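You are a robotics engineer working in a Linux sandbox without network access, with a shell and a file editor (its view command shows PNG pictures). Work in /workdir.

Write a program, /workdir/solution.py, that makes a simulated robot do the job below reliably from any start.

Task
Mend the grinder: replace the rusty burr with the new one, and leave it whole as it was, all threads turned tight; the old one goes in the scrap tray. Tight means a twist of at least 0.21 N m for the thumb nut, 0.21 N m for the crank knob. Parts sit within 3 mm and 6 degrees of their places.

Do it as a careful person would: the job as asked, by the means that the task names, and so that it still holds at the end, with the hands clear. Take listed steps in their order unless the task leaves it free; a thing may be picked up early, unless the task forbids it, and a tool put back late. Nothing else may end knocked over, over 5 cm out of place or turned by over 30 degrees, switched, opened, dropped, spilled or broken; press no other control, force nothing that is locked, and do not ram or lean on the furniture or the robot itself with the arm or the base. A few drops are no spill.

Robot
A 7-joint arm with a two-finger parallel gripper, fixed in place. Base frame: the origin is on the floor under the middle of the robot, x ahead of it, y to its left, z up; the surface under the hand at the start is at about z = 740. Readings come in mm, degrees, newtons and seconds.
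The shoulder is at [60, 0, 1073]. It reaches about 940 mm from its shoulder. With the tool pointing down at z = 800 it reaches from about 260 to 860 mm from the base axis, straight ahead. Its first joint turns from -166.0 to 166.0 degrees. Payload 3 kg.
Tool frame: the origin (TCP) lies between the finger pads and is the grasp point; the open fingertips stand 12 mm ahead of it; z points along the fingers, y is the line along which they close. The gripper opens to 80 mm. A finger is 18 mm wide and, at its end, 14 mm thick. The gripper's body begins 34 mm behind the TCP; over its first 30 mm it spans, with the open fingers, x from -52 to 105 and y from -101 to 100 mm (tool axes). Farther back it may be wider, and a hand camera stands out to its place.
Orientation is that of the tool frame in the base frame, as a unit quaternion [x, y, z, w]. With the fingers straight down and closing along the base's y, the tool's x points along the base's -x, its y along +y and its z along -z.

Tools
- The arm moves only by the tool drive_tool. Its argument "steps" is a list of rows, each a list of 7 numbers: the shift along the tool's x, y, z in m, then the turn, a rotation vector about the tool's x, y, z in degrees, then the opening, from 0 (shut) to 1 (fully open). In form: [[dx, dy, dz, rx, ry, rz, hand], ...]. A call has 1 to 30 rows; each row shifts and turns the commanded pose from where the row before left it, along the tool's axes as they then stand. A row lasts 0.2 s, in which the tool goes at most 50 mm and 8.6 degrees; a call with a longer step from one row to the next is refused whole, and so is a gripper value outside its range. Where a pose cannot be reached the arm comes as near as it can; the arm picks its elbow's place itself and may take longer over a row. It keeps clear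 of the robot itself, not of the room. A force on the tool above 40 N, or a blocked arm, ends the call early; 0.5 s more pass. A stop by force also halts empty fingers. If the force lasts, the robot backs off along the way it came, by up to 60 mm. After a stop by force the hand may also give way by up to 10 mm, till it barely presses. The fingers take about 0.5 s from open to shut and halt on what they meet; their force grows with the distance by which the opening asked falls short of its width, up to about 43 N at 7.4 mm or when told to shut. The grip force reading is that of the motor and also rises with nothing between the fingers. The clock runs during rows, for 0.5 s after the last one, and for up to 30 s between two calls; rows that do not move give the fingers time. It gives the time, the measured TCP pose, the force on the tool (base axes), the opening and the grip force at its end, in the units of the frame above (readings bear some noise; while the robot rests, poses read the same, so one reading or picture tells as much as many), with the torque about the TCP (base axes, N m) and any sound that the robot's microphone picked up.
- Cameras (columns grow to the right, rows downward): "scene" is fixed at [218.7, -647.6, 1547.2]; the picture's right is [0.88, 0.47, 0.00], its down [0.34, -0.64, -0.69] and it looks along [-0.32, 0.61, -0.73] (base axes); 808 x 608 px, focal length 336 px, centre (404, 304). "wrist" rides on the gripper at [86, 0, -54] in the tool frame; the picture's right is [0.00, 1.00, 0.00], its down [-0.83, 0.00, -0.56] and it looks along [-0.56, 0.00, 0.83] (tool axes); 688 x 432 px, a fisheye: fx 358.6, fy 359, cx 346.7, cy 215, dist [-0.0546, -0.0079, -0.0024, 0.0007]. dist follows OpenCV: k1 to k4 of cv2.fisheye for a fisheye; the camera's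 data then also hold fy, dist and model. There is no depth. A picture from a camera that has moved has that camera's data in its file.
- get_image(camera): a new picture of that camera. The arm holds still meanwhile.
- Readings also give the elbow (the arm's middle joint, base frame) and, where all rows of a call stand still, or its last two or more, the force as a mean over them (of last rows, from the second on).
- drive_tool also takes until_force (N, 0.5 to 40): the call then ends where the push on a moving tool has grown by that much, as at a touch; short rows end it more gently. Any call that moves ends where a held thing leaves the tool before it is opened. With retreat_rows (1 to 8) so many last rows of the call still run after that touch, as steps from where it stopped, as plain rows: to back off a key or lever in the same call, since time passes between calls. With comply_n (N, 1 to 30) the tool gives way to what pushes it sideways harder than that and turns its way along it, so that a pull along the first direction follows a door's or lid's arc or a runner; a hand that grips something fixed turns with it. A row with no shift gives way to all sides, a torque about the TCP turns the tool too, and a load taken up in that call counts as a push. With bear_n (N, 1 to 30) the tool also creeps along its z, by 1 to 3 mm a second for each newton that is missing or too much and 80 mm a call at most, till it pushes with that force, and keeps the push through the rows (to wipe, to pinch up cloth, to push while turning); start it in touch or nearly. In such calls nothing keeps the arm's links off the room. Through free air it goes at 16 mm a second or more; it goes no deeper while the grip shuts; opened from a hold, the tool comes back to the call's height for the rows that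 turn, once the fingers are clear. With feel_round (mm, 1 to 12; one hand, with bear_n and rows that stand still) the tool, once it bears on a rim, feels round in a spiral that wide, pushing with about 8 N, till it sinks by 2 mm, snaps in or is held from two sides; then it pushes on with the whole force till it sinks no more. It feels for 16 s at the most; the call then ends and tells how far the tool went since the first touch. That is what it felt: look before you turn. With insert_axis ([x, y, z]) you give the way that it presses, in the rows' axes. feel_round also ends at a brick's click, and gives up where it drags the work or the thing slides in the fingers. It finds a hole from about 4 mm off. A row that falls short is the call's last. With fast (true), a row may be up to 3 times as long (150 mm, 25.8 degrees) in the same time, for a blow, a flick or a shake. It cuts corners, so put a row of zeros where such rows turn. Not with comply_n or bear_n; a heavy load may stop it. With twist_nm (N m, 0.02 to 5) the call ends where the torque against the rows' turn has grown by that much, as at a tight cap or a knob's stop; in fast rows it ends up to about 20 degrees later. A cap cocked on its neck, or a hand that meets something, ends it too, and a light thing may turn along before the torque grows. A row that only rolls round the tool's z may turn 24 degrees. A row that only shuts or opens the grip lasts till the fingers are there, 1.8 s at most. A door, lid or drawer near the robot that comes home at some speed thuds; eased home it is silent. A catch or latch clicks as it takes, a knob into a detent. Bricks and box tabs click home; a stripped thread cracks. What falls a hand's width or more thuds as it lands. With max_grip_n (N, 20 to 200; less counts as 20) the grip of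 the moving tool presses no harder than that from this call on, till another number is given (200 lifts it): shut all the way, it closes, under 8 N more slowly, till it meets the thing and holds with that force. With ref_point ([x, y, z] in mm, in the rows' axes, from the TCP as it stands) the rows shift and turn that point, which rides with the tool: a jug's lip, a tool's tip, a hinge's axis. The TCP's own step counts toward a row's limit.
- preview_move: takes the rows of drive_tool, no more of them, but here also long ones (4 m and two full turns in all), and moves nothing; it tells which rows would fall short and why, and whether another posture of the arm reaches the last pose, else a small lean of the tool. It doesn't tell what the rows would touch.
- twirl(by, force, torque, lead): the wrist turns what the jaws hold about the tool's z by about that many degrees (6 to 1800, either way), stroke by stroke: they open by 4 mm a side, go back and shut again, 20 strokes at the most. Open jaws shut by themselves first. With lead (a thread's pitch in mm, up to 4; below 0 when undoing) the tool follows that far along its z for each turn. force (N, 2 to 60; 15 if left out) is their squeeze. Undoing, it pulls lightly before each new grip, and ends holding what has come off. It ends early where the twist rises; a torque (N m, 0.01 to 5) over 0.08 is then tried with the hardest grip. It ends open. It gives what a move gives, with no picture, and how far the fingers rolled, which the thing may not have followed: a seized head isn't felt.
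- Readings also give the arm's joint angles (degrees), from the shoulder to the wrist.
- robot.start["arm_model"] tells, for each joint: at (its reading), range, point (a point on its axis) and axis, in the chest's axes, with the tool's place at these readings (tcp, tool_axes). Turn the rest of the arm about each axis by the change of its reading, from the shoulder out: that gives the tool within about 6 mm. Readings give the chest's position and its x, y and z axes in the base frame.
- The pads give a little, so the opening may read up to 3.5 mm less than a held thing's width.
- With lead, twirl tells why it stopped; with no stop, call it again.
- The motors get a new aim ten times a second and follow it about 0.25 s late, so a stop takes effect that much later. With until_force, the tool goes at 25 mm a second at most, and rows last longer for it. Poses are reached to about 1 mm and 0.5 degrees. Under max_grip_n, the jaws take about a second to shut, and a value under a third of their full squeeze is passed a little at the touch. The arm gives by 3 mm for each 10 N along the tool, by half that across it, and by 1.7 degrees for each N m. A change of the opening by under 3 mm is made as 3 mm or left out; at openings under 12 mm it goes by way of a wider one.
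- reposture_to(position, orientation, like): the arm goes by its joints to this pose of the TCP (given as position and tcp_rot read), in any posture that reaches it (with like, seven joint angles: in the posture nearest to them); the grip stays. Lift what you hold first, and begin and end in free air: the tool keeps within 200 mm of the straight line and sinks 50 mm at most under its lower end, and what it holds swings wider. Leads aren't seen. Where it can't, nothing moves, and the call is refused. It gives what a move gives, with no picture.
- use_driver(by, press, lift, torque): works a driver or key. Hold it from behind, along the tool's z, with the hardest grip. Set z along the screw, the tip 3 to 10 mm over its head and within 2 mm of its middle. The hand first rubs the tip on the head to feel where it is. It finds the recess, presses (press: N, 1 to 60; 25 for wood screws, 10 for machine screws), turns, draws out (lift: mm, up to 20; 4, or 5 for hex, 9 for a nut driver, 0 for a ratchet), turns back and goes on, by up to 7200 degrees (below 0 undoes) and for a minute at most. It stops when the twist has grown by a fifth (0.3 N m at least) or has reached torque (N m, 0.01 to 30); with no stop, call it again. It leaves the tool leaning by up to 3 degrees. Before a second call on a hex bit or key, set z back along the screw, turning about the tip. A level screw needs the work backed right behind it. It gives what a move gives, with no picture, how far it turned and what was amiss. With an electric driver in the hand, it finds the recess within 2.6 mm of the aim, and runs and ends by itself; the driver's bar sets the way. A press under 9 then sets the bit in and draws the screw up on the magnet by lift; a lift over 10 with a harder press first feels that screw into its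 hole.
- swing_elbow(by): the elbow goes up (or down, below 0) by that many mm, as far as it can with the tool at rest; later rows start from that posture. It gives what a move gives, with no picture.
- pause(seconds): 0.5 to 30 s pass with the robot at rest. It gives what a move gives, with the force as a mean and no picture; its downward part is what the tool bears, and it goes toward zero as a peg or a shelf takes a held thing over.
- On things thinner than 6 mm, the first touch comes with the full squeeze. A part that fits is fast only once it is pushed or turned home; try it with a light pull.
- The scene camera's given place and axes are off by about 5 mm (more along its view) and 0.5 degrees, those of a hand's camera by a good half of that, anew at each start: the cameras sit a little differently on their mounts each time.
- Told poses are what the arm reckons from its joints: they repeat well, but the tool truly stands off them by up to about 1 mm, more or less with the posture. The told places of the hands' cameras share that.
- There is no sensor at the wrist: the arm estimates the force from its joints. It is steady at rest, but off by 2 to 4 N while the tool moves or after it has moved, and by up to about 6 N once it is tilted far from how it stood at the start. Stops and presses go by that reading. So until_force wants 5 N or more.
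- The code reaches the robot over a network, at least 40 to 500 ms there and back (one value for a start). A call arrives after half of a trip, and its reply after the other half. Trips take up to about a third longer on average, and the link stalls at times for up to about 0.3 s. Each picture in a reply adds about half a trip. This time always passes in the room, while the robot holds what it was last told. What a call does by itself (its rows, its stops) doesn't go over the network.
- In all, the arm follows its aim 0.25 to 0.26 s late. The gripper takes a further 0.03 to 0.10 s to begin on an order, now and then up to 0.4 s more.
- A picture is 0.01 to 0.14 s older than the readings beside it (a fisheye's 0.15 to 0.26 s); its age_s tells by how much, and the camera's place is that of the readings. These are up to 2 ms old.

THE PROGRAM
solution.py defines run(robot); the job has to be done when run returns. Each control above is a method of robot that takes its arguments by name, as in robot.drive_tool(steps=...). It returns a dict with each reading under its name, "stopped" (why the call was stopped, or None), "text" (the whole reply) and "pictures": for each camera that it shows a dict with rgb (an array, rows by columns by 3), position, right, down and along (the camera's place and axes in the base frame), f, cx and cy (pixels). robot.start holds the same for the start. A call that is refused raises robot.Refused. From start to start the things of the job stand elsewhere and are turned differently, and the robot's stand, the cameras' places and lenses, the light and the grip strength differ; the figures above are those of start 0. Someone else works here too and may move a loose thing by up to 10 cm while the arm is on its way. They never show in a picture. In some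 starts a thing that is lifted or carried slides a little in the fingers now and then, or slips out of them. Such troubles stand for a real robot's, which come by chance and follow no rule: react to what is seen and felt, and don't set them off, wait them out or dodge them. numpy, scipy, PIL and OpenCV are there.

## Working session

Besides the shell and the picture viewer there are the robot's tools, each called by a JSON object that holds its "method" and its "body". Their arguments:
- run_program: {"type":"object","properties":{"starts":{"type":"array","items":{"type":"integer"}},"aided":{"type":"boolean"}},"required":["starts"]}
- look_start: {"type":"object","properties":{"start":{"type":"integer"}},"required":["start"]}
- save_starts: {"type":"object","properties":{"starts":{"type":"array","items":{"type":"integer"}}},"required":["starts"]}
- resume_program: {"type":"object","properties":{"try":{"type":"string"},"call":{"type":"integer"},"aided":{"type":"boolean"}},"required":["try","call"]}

Start 0 reads:
clock: 0.0
position: [251.9, 485.6, 1113.7]
tcp_rot: [-0.001, 1.0, -0.001, 0.001]
contact_force: [0.0, 0.0, 0.0]
wrist_torque: [0.0, 0.0, 0.0]
width: 80.0
gripper_force: 0.1
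joint angles: [67.1, -6.0, 1.3, 119.2, 0.0, 66.9, 68.2]
elbow: [77.1, 46.0, 1396.1]
chest position: [0.1, -0.0, 1073.1]
chest axes: [[1.0, 0.0002, 0.0], [-0.0002, 1.0, 0.0], [0.0, 0.0, 1.0]]
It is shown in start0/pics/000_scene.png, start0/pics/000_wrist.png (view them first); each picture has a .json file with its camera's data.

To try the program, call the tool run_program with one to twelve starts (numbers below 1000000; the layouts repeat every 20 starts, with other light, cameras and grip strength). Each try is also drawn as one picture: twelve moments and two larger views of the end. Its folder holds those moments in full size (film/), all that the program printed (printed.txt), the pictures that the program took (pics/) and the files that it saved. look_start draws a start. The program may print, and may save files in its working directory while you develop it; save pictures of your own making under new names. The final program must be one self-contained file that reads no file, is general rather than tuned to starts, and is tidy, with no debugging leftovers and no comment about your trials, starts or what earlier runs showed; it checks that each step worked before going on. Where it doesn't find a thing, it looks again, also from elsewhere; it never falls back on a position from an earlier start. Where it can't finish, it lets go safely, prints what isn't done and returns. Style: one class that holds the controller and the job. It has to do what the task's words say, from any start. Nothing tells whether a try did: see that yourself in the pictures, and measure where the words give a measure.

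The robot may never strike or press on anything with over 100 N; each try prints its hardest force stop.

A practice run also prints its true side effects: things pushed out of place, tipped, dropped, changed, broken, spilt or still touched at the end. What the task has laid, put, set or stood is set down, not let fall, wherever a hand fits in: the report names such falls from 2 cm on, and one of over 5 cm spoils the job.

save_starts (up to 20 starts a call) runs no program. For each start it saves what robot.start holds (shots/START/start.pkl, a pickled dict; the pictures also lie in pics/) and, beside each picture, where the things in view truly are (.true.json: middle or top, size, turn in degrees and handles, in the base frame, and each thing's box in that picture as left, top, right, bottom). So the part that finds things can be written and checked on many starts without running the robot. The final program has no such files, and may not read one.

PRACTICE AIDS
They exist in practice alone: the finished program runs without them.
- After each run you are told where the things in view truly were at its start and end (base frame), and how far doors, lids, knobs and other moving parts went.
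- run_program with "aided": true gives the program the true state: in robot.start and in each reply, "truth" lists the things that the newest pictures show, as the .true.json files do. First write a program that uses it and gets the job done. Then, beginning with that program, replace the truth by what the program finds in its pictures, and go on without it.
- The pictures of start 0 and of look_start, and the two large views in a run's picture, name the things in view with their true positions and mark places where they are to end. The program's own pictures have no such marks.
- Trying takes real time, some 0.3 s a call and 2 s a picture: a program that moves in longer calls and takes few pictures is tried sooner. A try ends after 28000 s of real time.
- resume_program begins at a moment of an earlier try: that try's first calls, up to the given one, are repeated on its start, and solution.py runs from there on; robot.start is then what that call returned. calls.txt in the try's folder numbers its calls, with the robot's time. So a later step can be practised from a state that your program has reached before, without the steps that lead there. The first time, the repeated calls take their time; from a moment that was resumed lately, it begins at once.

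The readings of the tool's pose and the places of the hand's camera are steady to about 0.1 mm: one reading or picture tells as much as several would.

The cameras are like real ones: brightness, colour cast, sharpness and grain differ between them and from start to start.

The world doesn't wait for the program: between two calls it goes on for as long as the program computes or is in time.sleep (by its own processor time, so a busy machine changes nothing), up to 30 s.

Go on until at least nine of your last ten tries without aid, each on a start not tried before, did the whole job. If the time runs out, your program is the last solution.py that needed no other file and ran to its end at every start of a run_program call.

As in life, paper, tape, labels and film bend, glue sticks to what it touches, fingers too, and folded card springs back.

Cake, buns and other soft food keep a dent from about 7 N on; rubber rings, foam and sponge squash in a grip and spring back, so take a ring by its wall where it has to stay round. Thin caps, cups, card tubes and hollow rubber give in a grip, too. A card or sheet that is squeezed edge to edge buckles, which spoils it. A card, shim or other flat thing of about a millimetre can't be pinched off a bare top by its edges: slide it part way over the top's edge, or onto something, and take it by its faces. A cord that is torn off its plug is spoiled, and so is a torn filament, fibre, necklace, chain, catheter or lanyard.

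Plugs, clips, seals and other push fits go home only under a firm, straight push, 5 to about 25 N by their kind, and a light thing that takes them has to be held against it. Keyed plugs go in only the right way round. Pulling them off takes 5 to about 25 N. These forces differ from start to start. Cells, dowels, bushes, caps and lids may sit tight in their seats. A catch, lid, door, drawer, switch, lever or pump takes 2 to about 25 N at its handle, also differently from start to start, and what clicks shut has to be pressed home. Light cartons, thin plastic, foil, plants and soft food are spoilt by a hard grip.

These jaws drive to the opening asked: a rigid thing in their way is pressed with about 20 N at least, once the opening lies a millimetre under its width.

```bash
cd /workdir; ls -laR . | head -50; cat start0/pics/*.json; nproc; free -g; python3 -c "import cv2, scipy, numpy; print(cv2.__version__, scipy.__version__, numpy.__version__)"; pip list 2>/dev/null
```

```text
.:
total 16
drwxr-xr-x  4 agent agent 4096 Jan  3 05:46 .
drwxr-xr-x 22 root  root  4096 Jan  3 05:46 ..
drwxr-xr-x  2 agent agent 4096 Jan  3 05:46 pics
drwxr-xr-x  3 agent agent 4096 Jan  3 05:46 start0

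./pics:
total 8
drwxr-xr-x 2 agent agent 4096 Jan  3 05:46 .
drwxr-xr-x 4 agent agent 4096 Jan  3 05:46 ..

./start0:
total 12
drwxr-xr-x 3 agent agent 4096 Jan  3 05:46 .
drwxr-xr-x 4 agent agent 4096 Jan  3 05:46 ..
drwxr-xr-x 2 agent agent 4096 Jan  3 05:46 pics

./start0/pics:
total 1256
drwxr-xr-x 2 agent agent   4096 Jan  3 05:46 .
drwxr-xr-x 3 agent agent   4096 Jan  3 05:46 ..
-rw-r--r-- 1 agent agent    195 Jan  1  1970 000_scene.json
-rw-r--r-- 1 agent agent 800749 Jan  1  1970 000_scene.png
-rw-r--r-- 1 agent agent    270 Jan  1  1970 000_wrist.json
-rw-r--r-- 1 agent agent 464918 Jan  1  1970 000_wrist.png
{"position": [218.7, -647.6, 1547.2], "right": [0.8835, 0.4684, 0.0], "down": [0.3398, -0.641, -0.6883], "along": [-0.3224, 0.6081, -0.7255], "f": 336.4, "cx": 404.0, "cy": 304.0, "age_s": 0.047}{"position": [165.1, 485.0, 1168.6], "right": [-0.0029, 1.0, -0.0016], "down": [0.8265, 0.0034, 0.563], "along": [0.563, 0.0004, -0.8265], "f": 358.6, "cx": 346.7, "cy": 215.0, "fy": 359.0, "dist": [-0.0546, -0.0079, -0.0024, 0.0007], "model": "fisheye", "age_s": 0.199}2
               total        used        free      shared  buff/cache   available
Mem:               3           0           3           0           0           3
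Swap:              0           0           0
4.12.0 1.16.1 2.3.5
```

View /workdir/start0/pics/000_scene.png

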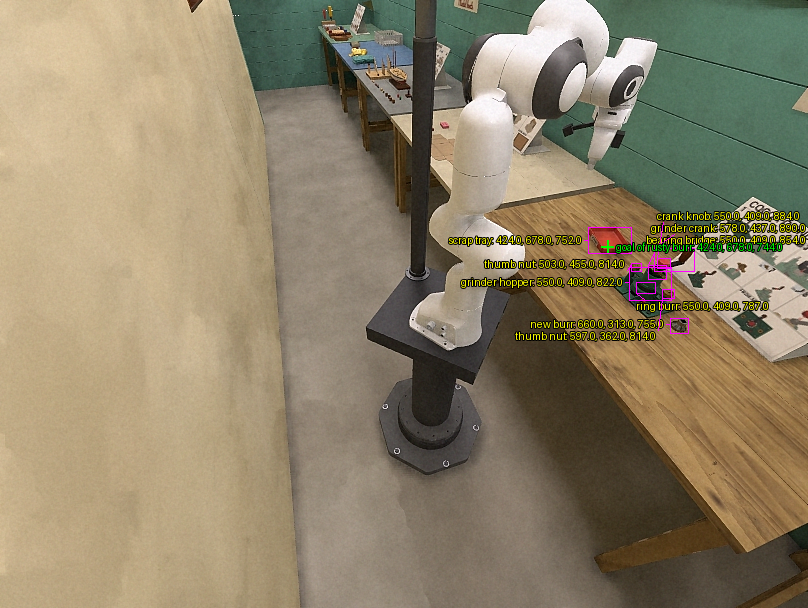

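View /workdir/start0/pics/000_wrist.png

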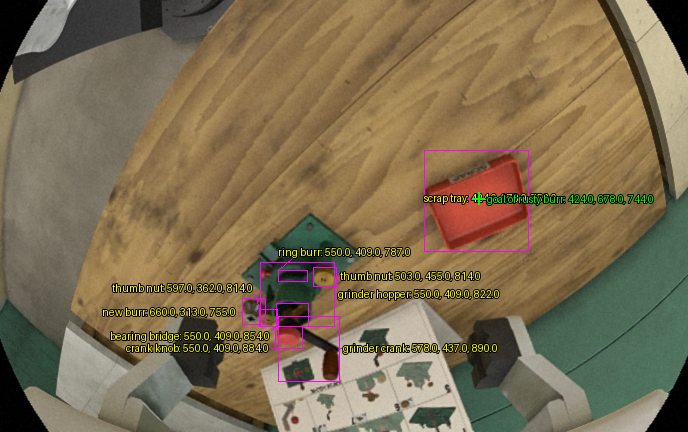

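{"method": "save_starts", "body": {"starts": [0,1,2,3,4,5,6,7,8,9,10,11,12,13,14,15,16,17,18,19]}}

```text
shots/0: start.pkl, pics/000_scene.true.json, pics/000_wrist.true.json
shots/1: start.pkl, pics/000_scene.true.json, pics/000_wrist.true.json
shots/2: start.pkl, pics/000_scene.true.json, pics/000_wrist.true.json
shots/3: start.pkl, pics/000_scene.true.json, pics/000_wrist.true.json
shots/4: start.pkl, pics/000_scene.true.json, pics/000_wrist.true.json
shots/5: start.pkl, pics/000_scene.true.json, pics/000_wrist.true.json
shots/6: start.pkl, pics/000_scene.true.json, pics/000_wrist.true.json
shots/7: start.pkl, pics/000_scene.true.json, pics/000_wrist.true.json
shots/8: start.pkl, pics/000_scene.true.json, pics/000_wrist.true.json
shots/9: start.pkl, pics/000_scene.true.json, pics/000_wrist.true.json
shots/10: start.pkl, pics/000_scene.true.json, pics/000_wrist.true.json
shots/11: start.pkl, pics/000_scene.true.json, pics/000_wrist.true.json
shots/12: start.pkl, pics/000_scene.true.json, pics/000_wrist.true.json
shots/13: start.pkl, pics/000_scene.true.json, pics/000_wrist.true.json
shots/14: start.pkl, pics/000_scene.true.json, pics/000_wrist.true.json
shots/15: start.pkl, pics/000_scene.true.json, pics/000_wrist.true.json
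shots/16: start.pkl, pics/000_scene.true.json, pics/000_wrist.true.json
shots/17: start.pkl, pics/000_scene.true.json, pics/000_wrist.true.json
shots/18: start.pkl, pics/000_scene.true.json, pics/000_wrist.true.json
shots/19: start.pkl, pics/000_scene.true.json, pics/000_wrist.true.json
```

```bash
cd /workdir; ls shots/0 shots/0/pics; cat shots/0/pics/000_wrist.true.json; echo; cat shots/0/pics/000_scene.true.json; echo; python3 -c "
import pickle
d=pickle.load(open('shots/0/start.pkl','rb'))
for k,v in d.items():
    if k!='pictures': print(k, v)
    else:
        for c,p in v.items(): print(c, {a:(b if a!='rgb' else b.shape) for a,b in p.items()})
"
```

```text
shots/0:
pics
start.pkl

shots/0/pics:
000_scene.json
000_scene.png
000_scene.true.json
000_wrist.json
000_wrist.png
000_wrist.true.json
{"time_s": 0.0, "things": [{"name": "new burr", "centre": [660.0, 313.0, 755.0], "size": [42.0, 42.0, 30.0], "yaw": -158.0, "tilt": 0, "foot_top_z": [740.0, 770.0], "box": [242, 298, 265, 324]}, {"name": "ring burr", "centre": [550.0, 409.0, 787.0], "size": [58.0, 58.0, 26.0], "yaw": -45.0, "tilt": 0, "foot_top_z": [774.0, 800.0], "box": [278, 270, 307, 281]}, {"name": "grinder hopper", "centre": [550.0, 409.0, 822.0], "size": [158.0, 62.0, 45.0], "yaw": -45.0, "tilt": 0, "foot_top_z": [800.0, 845.0], "box": [260, 262, 334, 326]}, {"name": "bearing bridge", "centre": [550.0, 409.0, 854.0], "size": [58.0, 24.0, 18.0], "yaw": -45.0, "tilt": 0, "foot_top_z": [845.0, 862.0], "box": [276, 303, 308, 326]}, {"name": "grinder crank", "centre": [578.0, 437.0, 890.0], "size": [25.0, 102.0, 56.0], "yaw": -45.0, "tilt": 0, "foot_top_z": [862.0, 918.0], "box": [278, 316, 339, 381]}, {"name": "thumb nut", "centre": [503.0, 455.0, 814.0], "size": [28.0, 28.0, 15.0], "yaw": -45.0, "tilt": 0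, "foot_top_z": [806.0, 821.0], "box": [313, 267, 336, 286]}, {"name": "thumb nut", "centre": [597.0, 362.0, 814.0], "size": [28.0, 28.0, 15.0], "yaw": -45.0, "tilt": 0, "foot_top_z": [806.0, 821.0], "box": [259, 309, 277, 326]}, {"name": "crank knob", "centre": [550.0, 409.0, 884.0], "size": [32.0, 32.0, 20.0], "yaw": -45.0, "tilt": 0, "foot_top_z": [874.0, 894.0], "box": [275, 326, 302, 348]}, {"name": "scrap tray", "top": [424.0, 678.0, 744.0], "size": [98.0, 128.0], "yaw": -153.0}, {"name": "scrap tray", "centre": [424.0, 678.0, 752.0], "size": [140.0, 110.0, 25.0], "yaw": -63.0, "tilt": 0, "foot_top_z": [740.0, 765.0], "box": [424, 150, 528, 251]}]}
{"time_s": 0.0, "things": [{"name": "new burr", "centre": [660.0, 313.0, 755.0], "size": [42.0, 42.0, 30.0], "yaw": -158.0, "tilt": 0, "foot_top_z": [740.0, 770.0], "box": [670, 318, 688, 333]}, {"name": "ring burr", "centre": [550.0, 409.0, 787.0], "size": [58.0, 58.0, 26.0], "yaw": -45.0, "tilt": 0, "foot_top_z": [774.0, 800.0], "box": [636, 282, 655, 293]}, {"name": "grinder hopper", "centre": [550.0, 409.0, 822.0], "size": [158.0, 62.0, 45.0], "yaw": -45.0, "tilt": 0, "foot_top_z": [800.0, 845.0], "box": [629, 267, 671, 300]}, {"name": "bearing bridge", "centre": [550.0, 409.0, 854.0], "size": [58.0, 24.0, 18.0], "yaw": -45.0, "tilt": 0, "foot_top_z": [845.0, 862.0], "box": [648, 265, 666, 279]}, {"name": "grinder crank", "centre": [578.0, 437.0, 890.0], "size": [25.0, 102.0, 56.0], "yaw": -45.0, "tilt": 0, "foot_top_z": [862.0, 918.0], "box": [654, 248, 694, 271]}, {"name": "thumb nut", "centre": [503.0, 455.0, 814.0], "size": [28.0, 28.0, 15.0], "yaw": -45.0, "tilt": 0, "foot_top_z": [806.0, 821.0], "box": [631, 263, 641, 271]}, {"name": "thumb nut", "centre": [597.0, 362.0, 814.0], "size": [28.0, 28.0, 15.0], "yaw":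 -45.0, "tilt": 0, "foot_top_z": [806.0, 821.0], "box": [662, 289, 674, 298]}, {"name": "crank knob", "centre": [550.0, 409.0, 884.0], "size": [32.0, 32.0, 20.0], "yaw": -45.0, "tilt": 0, "foot_top_z": [874.0, 894.0], "box": [657, 258, 670, 268]}, {"name": "scrap tray", "top": [424.0, 678.0, 744.0], "size": [98.0, 128.0], "yaw": -153.0}, {"name": "scrap tray", "centre": [424.0, 678.0, 752.0], "size": [140.0, 110.0, 25.0], "yaw": -63.0, "tilt": 0, "foot_top_z": [740.0, 765.0], "box": [588, 227, 631, 253]}]}
stopped None
text clock: 0.0
position: [251.9, 485.6, 1113.7]
tcp_rot: [-0.001, 1.0, -0.001, 0.001]
contact_force: [0.0, 0.0, 0.0]
wrist_torque: [0.0, 0.0, 0.0]
width: 80.0
gripper_force: 0.1
joint angles: [67.1, -6.0, 1.3, 119.2, 0.0, 66.9, 68.2]
elbow: [77.1, 46.0, 1396.1]
chest position: [0.1, -0.0, 1073.1]
chest axes: [[1.0, 0.0002, 0.0], [-0.0002, 1.0, 0.0], [0.0, 0.0, 1.0]]
clock 0.0
position [251.9, 485.6, 1113.7]
tcp_rot [-0.001, 1.0, -0.001, 0.001]
contact_force [0.0, 0.0, 0.0]
wrist_torque [0.0, 0.0, 0.0]
width 80.0
gripper_force 0.1
joint angles [67.1, -6.0, 1.3, 119.2, 0.0, 66.9, 68.2]
elbow [77.1, 46.0, 1396.1]
chest position [0.1, -0.0, 1073.1]
chest axes [[1.0, 0.0002, 0.0], [-0.0002, 1.0, 0.0], [0.0, 0.0, 1.0]]
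scene {'position': array([ 218.7, -647.6, 1547.2]), 'right': array([0.8835, 0.4684, 0.    ]), 'down': array([ 0.3398, -0.641 , -0.6883]), 'along': array([-0.3224,  0.6081, -0.7255]), 'f': 336.4, 'cx': 404.0, 'cy': 304.0, 'age_s': 0.047, 'rgb': (608, 808, 3)}
wrist {'position': array([ 165.1,  485. , 1168.6]), 'right': array([-0.0029,  1.    , -0.0016]), 'down': array([0.8265, 0.0034, 0.563 ]), 'along': array([ 5.630e-01,  4.000e-04, -8.265e-01]), 'f': 358.6, 'cx': 346.7, 'cy': 215.0, 'fy': 359.0, 'dist': array([-0.0546, -0.0079, -0.0024,  0.0007]), 'model': 'fisheye', 'age_s': 0.199, 'rgb': (432, 688, 3)}
arm_model {'at': [67.09, -6.05, 1.31, 119.19, 0.03, 66.91, 68.25], 'range': [[-164.0, 164.0], [-99.0, 99.0], [-164.0, 164.0], [6.0, 174.0], [-164.0, 164.0], [-33.0, 179.0], [-209.0, 119.0]], 'point': [[60.0, 0.0, 0.0], [60.0, 0.0, 0.0], [47.0, -30.7, 314.2], [77.2, 45.6, 322.9], [219.4, 404.0, 247.8], [219.4, 404.0, 247.8], [252.0, 485.6, 140.7]], 'axis': [[0.0, 0.0, 1.0], [-0.9211, 0.3893, 0.0], [-0.041, -0.097, 0.9944], [-0.9297, 0.3683, -0.0024], [0.3395, 0.8545, -0.3931], [-0.9296, 0.3685, -0.0018], [0.0013, -0.0017, -1.0]], 'slides': [False, False, False, False, False, False, False], 'tcp': [252.1, 485.4, 40.7], 'tool_axes': [[-1.0, -0.0022, -0.0013], [-0.0022, 1.0, -0.0017], [0.0013, -0.0017, -1.0]]}
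```

```bash
cd /workdir; mkdir -p dev; python3 -c "
import pickle, cv2, numpy as np
ims=[pickle.load(open(f'shots/{i}/start.pkl','rb'))['pictures']['wrist']['rgb'][:,:,::-1] for i in range(20)]
for k in range(0,20,6):
    s=ims[k:k+6]
    while len(s)<6: s.append(np.zeros_like(s[0]))
    cv2.imwrite(f'dev/m{k}.png', np.vstack([np.hstack(s[j:j+2]) for j in (0,2,4)]))
"
```

```text
(no output)
```

View /workdir/dev/m0.png

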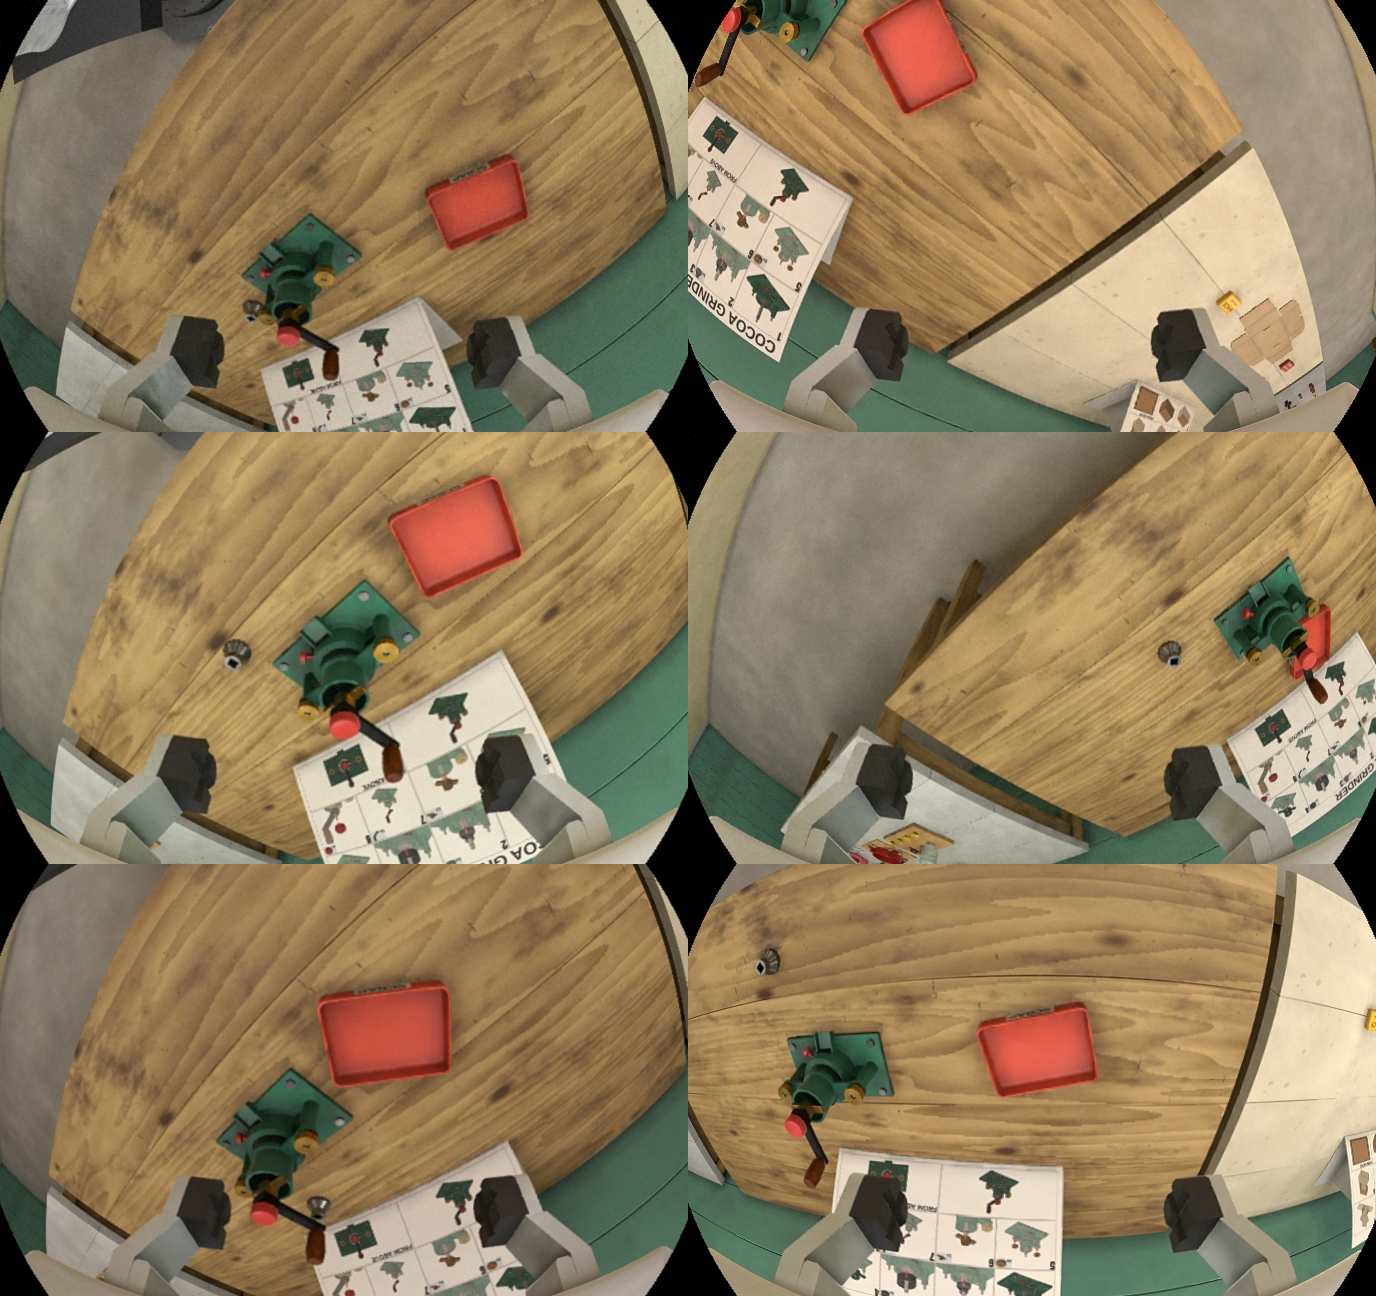

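```bash
cd /workdir; python3 -c "
import pickle, json, numpy as np
for i in range(20):
    d=pickle.load(open(f'shots/{i}/start.pkl','rb'))
    T={}
    for c in ('scene','wrist'):
        for t in json.load(open(f'shots/{i}/pics/000_{c}.true.json'))['things']:
            if 'centre' in t: T[t['name']]=t
    f=lambda n:(str([int(x) for x in T[n]['centre']])+'/'+str(int(T[n]['yaw']))) if n in T else '-'
    print(i,'tcp',[int(x) for x in d['position']],'ch',d['chest position'][2],'H',f('grinder hopper'),'Cr',f('grinder crank'),'NB',f('new burr'),'Tr',f('scrap tray'),'K',f('crank knob'), [n for n in T if n not in ('new burr','ring burr','grinder hopper','bearing bridge','grinder crank','thumb nut','crank knob','scrap tray')])
for i in range(20):
    d=pickle.load(open(f'shots/{i}/start.pkl','rb'))
    T={}
    for c in ('scene','wrist'):
        for t in json.load(open(f'shots/{i}/pics/000_{c}.true.json'))['things']:
            if 'centre' in t: T[t['name']]=t
    s=d['pictures']['scene'];w=d['pictures']['wrist']
    print(i,[tuple(int(x) for x in T[n]['size']) for n in sorted(T)], s['position'], s['f'], w['f'], d['tcp_rot'])
"
```

```text
0 tcp [251, 485, 1113] ch 1073.1 H [550, 409, 822]/-45 Cr [578, 437, 890]/-45 NB [660, 313, 755]/-158 Tr [424, 678, 752]/-63 K [550, 409, 884]/-45 []
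1 tcp [523, -95, 1139] ch 1073.1 H [373, -444, 822]/-135 Cr [401, -472, 890]/-135 NB [329, -315, 755]/147 Tr [491, -238, 752]/-158 K [373, -444, 884]/-135 []
2 tcp [320, 445, 1093] ch 1072.9 H [515, 444, 822]/-45 Cr [543, 472, 890]/-45 NB [521, 293, 755]/-129 Tr [349, 577, 752]/-62 K [515, 444, 884]/-45 []
3 tcp [441, -11, 1144] ch 1073.1 H [585, 373, 822]/-45 Cr [613, 401, 890]/-45 NB [673, 205, 755]/9 Tr - K [585, 373, 884]/-45 ['rusty burr']
4 tcp [340, 396, 1051] ch 1072.9 H [585, 303, 822]/-45 Cr [613, 331, 890]/-45 NB [761, 347, 755]/138 Tr [434, 441, 752]/-81 K [585, 303, 884]/-45 []
5 tcp [400, 206, 1104] ch 1073.2 H [578, -100, 822]/-90 Cr [617, -100, 890]/-90 NB [392, -187, 755]/34 Tr [552, 211, 752]/-77 K [578, -100, 884]/-90 []
6 tcp [226, 433, 1095] ch 1072.7 H [585, 444, 822]/-45 Cr [613, 472, 890]/-45 NB [715, 515, 755]/-6 Tr [332, 605, 752]/-54 K [585, 444, 884]/-45 []
7 tcp [397, 101, 1107] ch 1073.0 H [550, 409, 822]/-45 Cr [578, 437, 890]/-45 NB [425, 260, 755]/108 Tr - K [550, 409, 884]/-45 []
8 tcp [302, 408, 1139] ch 1072.9 H [550, 338, 822]/-45 Cr [578, 366, 890]/-45 NB [730, 328, 755]/-36 Tr [342, 481, 752]/-19 K [550, 338, 884]/-45 []
9 tcp [69, 429, 1147] ch 1073.2 H [200, 578, 822]/0 Cr [200, 618, 890]/0 NB [341, 651, 755]/160 Tr - K [200, 578, 884]/0 ['rusty burr']
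10 tcp [363, 99, 1129] ch 1073.1 H [515, 373, 822]/-45 Cr [543, 401, 890]/-45 NB [681, 277, 755]/-116 Tr - K [515, 373, 884]/-45 []
11 tcp [476, 3, 1064] ch 1073.0 H [515, 373, 822]/-45 Cr [543, 401, 890]/-45 NB [792, 258, 755]/52 Tr - K [515, 373, 884]/-45 []
12 tcp [447, 60, 1064] ch 1073.0 H [585, 303, 822]/-45 Cr [613, 331, 890]/-45 NB [545, 488, 755]/-118 Tr - K [585, 303, 884]/-45 []
13 tcp [336, 383, 1081] ch 1073.0 H [200, 678, 822]/0 Cr [200, 717, 890]/0 NB [231, 820, 755]/149 Tr - K [200, 678, 884]/0 ['rusty burr']
14 tcp [388, 403, 1049] ch 1073.2 H [550, 409, 822]/-45 Cr [578, 437, 890]/-45 NB [511, 553, 755]/-108 Tr [269, 518, 752]/-78 K [550, 409, 884]/-45 []
15 tcp [285, 386, 1114] ch 1073.0 H [515, 373, 822]/-45 Cr [543, 401, 890]/-45 NB [486, 157, 755]/170 Tr [270, 544, 752]/-66 K [515, 373, 884]/-45 []
16 tcp [222, 459, 1068] ch 1073.2 H [515, 515, 822]/-45 Cr [543, 543, 890]/-45 NB [719, 386, 755]/-63 Tr [388, 619, 752]/-132 K [515, 515, 884]/-45 ['rusty burr']
17 tcp [524, -135, 1102] ch 1072.8 H [578, -100, 822]/-90 Cr [618, -100, 890]/-90 NB [450, -114, 755]/-174 Tr [650, 90, 752]/-51 K [578, -100, 884]/-90 ['rusty burr']
18 tcp [400, 206, 1130] ch 1072.9 H [621, 480, 822]/-45 Cr [649, 507, 890]/-45 NB [542, 595, 755]/-134 Tr - K [621, 480, 884]/-45 []
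19 tcp [447, -45, 1107] ch 1073.1 H [578, -150, 822]/-90 Cr [617, -150, 890]/-90 NB [635, -363, 755]/127 Tr [596, 126, 752]/-56 K [578, -150, 884]/-90 []
0 [(58, 24, 18), (32, 32, 20), (25, 102, 56), (158, 62, 45), (42, 42, 30), (58, 58, 26), (140, 110, 25), (28, 28, 15)] [ 218.7 -647.6 1547.2] 336.4 358.6 [-0.001, 1.0, -0.001, 0.001]
1 [(58, 24, 18), (32, 32, 20), (25, 102, 56), (158, 62, 45), (42, 42, 30), (58, 58, 26), (140, 110, 25), (28, 28, 15)] [ 219.3  497.2 1387.7] 315.6 358.6 [0.0, 1.0, 0.0, 0.0]
2 [(58, 24, 18), (32, 32, 20), (25, 102, 56), (158, 62, 45), (42, 42, 30), (58, 58, 26), (140, 110, 25), (28, 28, 15)] [  52.5 -647.7 1549.1] 310.4 358.6 [0.0, 1.0, 0.0, 0.0]
3 [(58, 24, 18), (32, 32, 20), (25, 102, 56), (158, 62, 45), (42, 42, 30), (58, 58, 26), (42, 42, 30), (28, 28, 15)] [ 401.3  498.  1387.5] 317.4 358.6 [0.0, 1.0, 0.0, 0.0]
4 [(58, 24, 18), (32, 32, 20), (25, 102, 56), (158, 62, 45), (42, 42, 30), (58, 58, 26), (140, 110, 25), (28, 28, 15)] [  52.4 -648.5 1548.1] 318.9 358.6 [0.0, 1.0, 0.0, 0.0]
5 [(58, 24, 18), (32, 32, 20), (25, 102, 56), (158, 62, 45), (42, 42, 30), (58, 58, 26), (140, 110, 25), (28, 28, 15)] [  52.6 -648.1 1388.8] 348.5 358.6 [0.001, 1.0, 0.0, 0.0]
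6 [(58, 24, 18), (32, 32, 20), (25, 102, 56), (158, 62, 45), (42, 42, 30), (58, 58, 26), (140, 110, 25), (28, 28, 15)] [ 222.1 -497.2 1549.5] 312.8 358.6 [0.0, 1.0, 0.0, 0.0]
7 [(58, 24, 18), (32, 32, 20), (25, 102, 56), (158, 62, 45), (42, 42, 30), (58, 58, 26), (28, 28, 15)] [ 219.1 -496.5 1388.6] 382.9 358.6 [0.0, 1.0, -0.001, 0.0]
8 [(58, 24, 18), (32, 32, 20), (25, 102, 56), (158, 62, 45), (42, 42, 30), (58, 58, 26), (140, 110, 25), (28, 28, 15)] [ 401.3 -646.9 1549.4] 328.9 358.6 [-0.001, 1.0, 0.0, 0.0]
9 [(58, 24, 18), (32, 32, 20), (25, 102, 56), (158, 62, 45), (42, 42, 30), (58, 58, 26), (42, 42, 30), (28, 28, 15)] [ 219.   501.1 1547. ] 402.0 358.6 [-0.001, 1.0, 0.0, 0.0]
10 [(58, 24, 18), (32, 32, 20), (25, 102, 56), (158, 62, 45), (42, 42, 30), (58, 58, 26), (28, 28, 15)] [ 400.6 -646.6 1549.6] 371.4 358.6 [0.0, 1.0, 0.0, 0.0]
11 [(58, 24, 18), (32, 32, 20), (25, 102, 56), (158, 62, 45), (42, 42, 30), (58, 58, 26), (28, 28, 15)] [  51.8 -497.3 1388.9] 405.2 358.6 [0.001, 1.0, 0.0, 0.0]
12 [(58, 24, 18), (32, 32, 20), (25, 102, 56), (158, 62, 45), (42, 42, 30), (58, 58, 26), (28, 28, 15)] [  49.9 -497.3 1387.8] 329.4 358.6 [0.0, 1.0, 0.0, 0.0]
13 [(58, 24, 18), (32, 32, 20), (25, 102, 56), (158, 62, 45), (42, 42, 30), (58, 58, 26), (42, 42, 30), (28, 28, 15)] [  50.1  648.9 1546.8] 352.2 358.6 [0.001, 1.0, 0.0, 0.0]
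14 [(58, 24, 18), (32, 32, 20), (25, 102, 56), (158, 62, 45), (42, 42, 30), (58, 58, 26), (140, 110, 25), (28, 28, 15)] [  51.1 -497.3 1548.1] 368.7 358.6 [0.0, 1.0, 0.0, 0.0]
15 [(58, 24, 18), (32, 32, 20), (25, 102, 56), (158, 62, 45), (42, 42, 30), (58, 58, 26), (140, 110, 25), (28, 28, 15)] [ 219.8 -496.8 1548.8] 361.5 358.6 [-0.001, 1.0, 0.0, 0.0]
16 [(58, 24, 18), (32, 32, 20), (25, 102, 56), (158, 62, 45), (42, 42, 30), (58, 58, 26), (42, 42, 30), (140, 110, 25), (28, 28, 15)] [ 399.4  649.3 1546.8] 365.6 358.6 [0.0, 1.0, 0.0, 0.0]
17 [(58, 24, 18), (32, 32, 20), (25, 102, 56), (158, 62, 45), (42, 42, 30), (58, 58, 26), (42, 42, 30), (140, 110, 25), (28, 28, 15)] [  51.5  496.9 1389.2] 336.2 358.6 [0.0, 1.0, 0.0, 0.0]
18 [(58, 24, 18), (32, 32, 20), (25, 102, 56), (158, 62, 45), (42, 42, 30), (58, 58, 26), (28, 28, 15)] [  51.3 -498.1 1547.5] 360.1 358.6 [-0.001, 1.0, -0.001, 0.0]
19 [(58, 24, 18), (32, 32, 20), (25, 102, 56), (158, 62, 45), (42, 42, 30), (58, 58, 26), (140, 110, 25), (28, 28, 15)] [  51.3 -498.  1387.6] 328.5 358.6 [0.0, 1.0, 0.0, 0.0]
```

```bash
cd /workdir; python3 -c "
import pickle, cv2, numpy as np
ims=[pickle.load(open(f'shots/{i}/start.pkl','rb'))['pictures']['scene']['rgb'][:,:,::-1] for i in range(20)]
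ims=[cv2.resize(i,(404,304),interpolation=cv2.INTER_AREA) for i in ims]
cv2.imwrite('dev/s.png', np.vstack([np.hstack(ims[j:j+4]) for j in range(0,20,4)]))
"
```

```text
(no output)
```

View /workdir/dev/s.png

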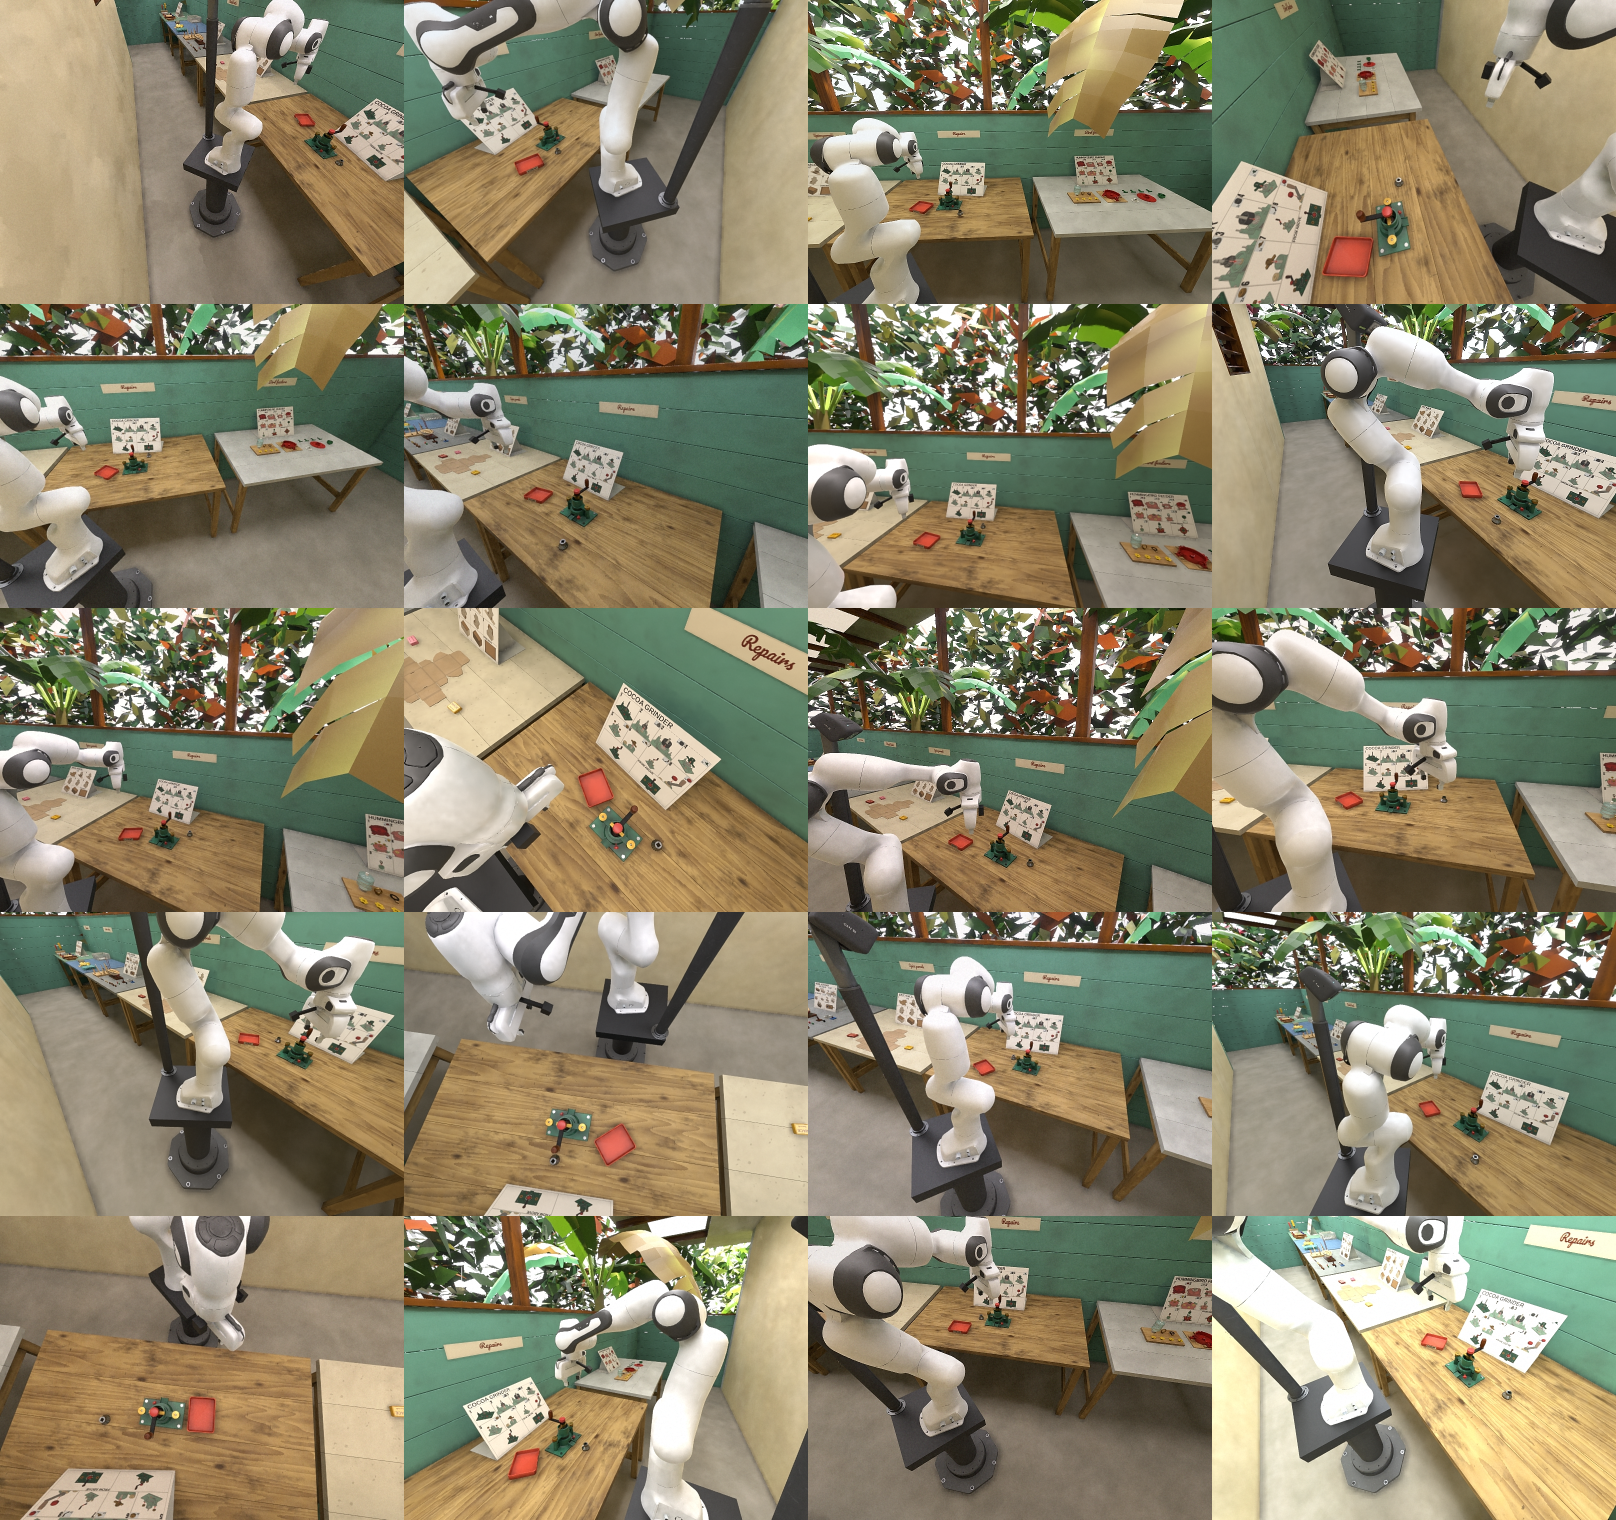

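```bash
cd /workdir; cat > dev/lib0.py <<'EOF'
import numpy as np, cv2, pickle, json
from scipy.spatial.transform import Rotation as Rot

def down(yaw, pitch=0.0):
    """tool x (camera side) at heading yaw; pitch>0 tips the fingers away from the camera side"""
    c, s = np.cos(np.radians(yaw)), np.sin(np.radians(yaw))
    R = np.array([[c, s, 0], [s, -c, 0], [0, 0, -1.0]])
    return R @ Rot.from_euler('y', -pitch, degrees=True).as_matrix()

class Arm:
    def __init__(self, robot):
        self.robot = robot
        self.hand = 1.0
        self.T = {}
        self.take(robot.start)
        self.sync()
    def take(self, r):
        if 'position' in r:
            self.r = r
            self.p = np.array(r['position'], float)
            self.R = Rot.from_quat(r['tcp_rot']).as_matrix()
        tr = r.get('truth')
        if tr:
            if isinstance(tr, dict): tr = tr.get('things', [])
            nuts=[]
            for t in tr:
                if 'centre' in t:
                    self.T[t['name']] = t
        return r
    def sync(self):
        self.cp, self.cR = self.p.copy(), self.R.copy()
    def rows(self, p, R=None, v=45.0, w=8.0, hand=None, frm=None):
        p0, R0 = frm if frm is not None else (self.p, self.R)
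        R = R0 if R is None else R
        hand = self.hand if hand is None else hand
        p = np.asarray(p, float)
        rv = Rot.from_matrix(R0.T @ R).as_rotvec(degrees=True)
        n = int(max(1, np.ceil(np.linalg.norm(p - p0) / v), np.ceil(np.linalg.norm(rv) / w)))
        out = []
        Rk = R0
        for k in range(n):
            d = Rk.T @ (p - p0) / n / 1000
            out.append([*map(float, d), *map(float, rv / n), float(hand)])
            Rk = Rk @ Rot.from_rotvec(rv / n, degrees=True).as_matrix()
        return out
    def go(self, p, R=None, v=45.0, w=8.0, hand=None, **kw):
        if hand is not None: self.hand = hand
        rows = self.rows(p, R, v, w)
        for i in range(0, len(rows), 30):
            r = self.take(self.robot.drive_tool(steps=rows[i:i + 30], **kw))
            if r['stopped']: break
        return r
    def show(self, tag=''):
        r = self.r
        yaw = np.degrees(np.arctan2(self.R[1,0], self.R[0,0]))
        print(tag, 't', r['clock'], 'p', r['position'], 'yaw %.2f' % yaw, 'z', np.round(self.R[:2,2],4), 'F', r['contact_force'], 'T', r['wrist_torque'], 'w', r['width'], 'g', r['gripper_force'], 'q7', r['joint angles'][6], 'stop', r['stopped'])
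    def pic(self, cam='wrist'):
        r = self.take(self.robot.get_image(camera=cam))
        return r['pictures'][cam]
EOF
cat > dev/e1.py <<'EOF'
def run(robot):
    a = Arm(robot)
    print(robot.start.get('truth'))
    H = a.T['grinder hopper']; c = np.array(H['centre']); yaw = H['yaw']
    u = np.array([np.cos(np.radians(yaw)), np.sin(np.radians(yaw)), 0]); v = np.array([-u[1], u[0], 0])
    G = lambda x, y, z: np.array([c[0], c[1], 0]) + x*u + y*v + np.array([0, 0, z])
    r = a.go(G(0, 0, 1050), down(yaw - 90)); print(r['text']); print(r.keys(), r['pictures'].keys())
    r = robot.get_image(camera='wrist'); print(r['text'], r.keys())
    for (x, y, z, pt) in [(0, 150, 1020, 25), (-90, 220, 990, 25), (90, 220, 990, 25), (-100, 200, 900, 20), (110, 200, 900, 20)]:
        a.go([a.p[0], a.p[1], max(a.p[2], 1020)])
        a.go(G(x, y, 1020), down(yaw - 90, pt))
        if z < 950: continue
        a.go(G(x, y, z), down(yaw - 90, pt)); a.show(); a.pic()
    for dy in (-90, -180, -270, -20):
        a.go(G(0, 0, 1000), down(yaw + dy)); a.show()
        d = down(yaw + dy)[:, 0]
        a.go(G(0, 0, 940) + d * 30, down(yaw + dy)); a.show(); a.pic()
        if dy == -270: a.go(G(0, 0, 1000), down(yaw - 150))
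    a.go(G(0, 0, 1000), down(yaw - 90))
    a.go(G(0, -110, 950), down(yaw - 90, 30))
    a.go(G(0, -90, 860), down(yaw - 90, 30)); a.show(); a.pic()
    a.go(G(0, -110, 1000), down(yaw - 90))
EOF
cat dev/lib0.py dev/e1.py > solution.py
```

```text
(no output)
```

{"method": "run_program", "body": {"starts": [0], "aided": true}}

```text
start 0: the program ran to its end; ended at 44 s after 36 calls; force stops 0; side effects: none; picture: runs/002_start0/film.png
truly, at the start (base frame, mm): new burr middle [660.0, 313.0, 755.0], turned -158.0 degrees; ring burr middle [550.0, 409.0, 787.0], turned -45.0 degrees; grinder hopper middle [550.0, 409.0, 822.0], turned -45.0 degrees; bearing bridge middle [550.0, 409.0, 854.0], turned -45.0 degrees; grinder crank middle [578.0, 437.0, 890.0], turned -45.0 degrees; thumb nut middle [503.0, 455.0, 814.0], turned -45.0 degrees; thumb nut middle [597.0, 362.0, 814.0], turned -45.0 degrees; crank knob middle [550.0, 409.0, 884.0], turned -45.0 degrees; scrap tray top [424.0, 678.0, 744.0], turned -153.0 degrees; scrap tray middle [424.0, 678.0, 752.0], turned -63.0 degrees
truly, at the end (base frame, mm): new burr middle [660.0, 313.0, 755.0], turned -158.0 degrees; ring burr middle [550.0, 409.0, 787.0], turned -45.0 degrees; grinder hopper middle [550.0, 409.0, 822.0], turned -45.0 degrees; bearing bridge middle [550.0, 409.0, 854.0], turned -45.0 degrees; grinder crank middle [578.0, 437.0, 890.0], turned -45.0 degrees; thumb nut middle [503.0, 455.0, 814.0], turned -45.0 degrees; thumb nut middle [597.0, 362.0, 814.0], turned -45.0 degrees; crank knob middle [550.0, 409.0, 884.0], turned -45.0 degrees; scrap tray top [424.0, 678.0, 744.0], turned -153.0 degrees; leaflet middle [829.0, 509.0, 873.0], turned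 -51.0 degrees; scrap tray middle [424.0, 678.0, 752.0], turned -63.0 degrees
4.0, 678.0, 752.0], 'size': [140.0, 110.0, 25.0], 'yaw': -63.0, 'tilt': 0, 'foot_top_z': [740.0, 765.0]}]
clock: 2.1
position: [551.2, 408.2, 1049.1]
tcp_rot: [-0.383, 0.924, -0.001, -0.002]
contact_force: [-0.5, -0.7, 0.9]
wrist_torque: [-0.02, -0.13, 0.1]
width: 80.0
gripper_force: 0.1
joint angles: [47.7, 16.9, -8.9, 99.4, 2.9, 64.0, -7.2]
elbow: [184.0, 117.0, 1352.0]
joints allow a turn about the tool's z of: [130.0, -210.0]
chest position: [0.2, -0.0, 1073.1]
chest axes: [[1.0, -0.0001, -0.0001], [0.0001, 1.0, 0.0], [0.0001, 0.0, 1.0]]
dict_keys(['stopped', 'text', 'clock', 'position', 'tcp_rot', 'contact_force', 'wrist_torque', 'width', 'gripper_force', 'joint angles', 'elbow', "joints allow a turn about the tool's z of", 'chest position', 'chest axes', 'truth', 'pictures']) dict_keys([])
taken dict_keys(['stopped', 'text', 'taken', 'truth', 'pictures'])
 t 5.2 p [656.4, 515.3, 1020.1] yaw -135.23 z [0.2995 0.303 ] F [-0.7, -1.1, -1.6] T [0.12, -0.15, 0.15] w 80.0 g 0.1 q7 -10.7 stop None
 t 8.3 p [642.3, 628.2, 991.4] yaw -135.26 z [0.2985 0.3002] F [1.1, -3.3, -1.2] T [0.26, 0.01, 0.01] w 80.0 g 0.1 q7 -0.2 stop None
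 t 11.5 p [769.7, 500.9, 990.3] yaw -135.33 z [0.303  0.2996] F [-0.9, -0.9, -0.4] T [-0.04, 0.09, -0.08] w 80.0 g 0.0 q7 -14.6 stop None
 t 19.9 p [548.7, 410.8, 1000.5] yaw -135.23 z [0.0029 0.0034] F [-1.6, -2.0, -0.8] T [0.13, -0.08, -0.17] w 80.0 g 0.1 q7 -7.1 stop None
 t 20.9 p [529.1, 387.5, 940.0] yaw -135.23 z [-0.0008  0.0018] F [0.2, -3.0, 0.3] T [0.22, -0.17, -0.21] w 80.0 g 0.0 q7 -7.9 stop None
 t 24.0 p [550.0, 409.7, 999.7] yaw 135.08 z [-0.0049 -0.0066] F [-1.8, -1.3, -1.2] T [0.13, -0.18, -0.19] w 80.0 g 0.1 q7 79.3 stop None
 t 25.1 p [528.5, 429.5, 940.0] yaw 135.23 z [0.0008 0.0018] F [-1.3, -2.7, -0.9] T [0.07, -0.19, -0.17] w 80.0 g 0.0 q7 80.6 stop None
 t 28.2 p [546.1, 414.1, 989.0] yaw 62.26 z [0.0017 0.001 ] F [0.3, 0.2, -0.2] T [-0.23, 0.12, -0.12] w 80.0 g 0.1 q7 118.8 stop None
 t 29.0 p [546.1, 413.6, 986.9] yaw 62.26 z [0. 0.] F [0.6, -1.1, -1.0] T [0.0, -0.02, 0.02] w 80.0 g 0.1 q7 118.6 stop None
 t 36.3 p [550.2, 410.0, 1000.5] yaw -64.93 z [0.0011 0.0017] F [1.5, -1.6, 2.0] T [0.09, 0.08, -0.11] w 80.0 g 0.0 q7 -111.0 stop None
 t 37.3 p [562.7, 381.6, 939.3] yaw -65.09 z [0.0011 0.0017] F [-0.7, -3.3, 1.7] T [0.27, -0.26, -0.2] w 80.0 g 0.1 q7 -115.5 stop None
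 t 42.6 p [486.9, 344.0, 859.9] yaw -135.26 z [0.3533 0.3545] F [-1.8, -0.7, 1.5] T [-0.26, -0.02, -0.06] w 80.0 g 0.1 q7 -68.5 stop None
```

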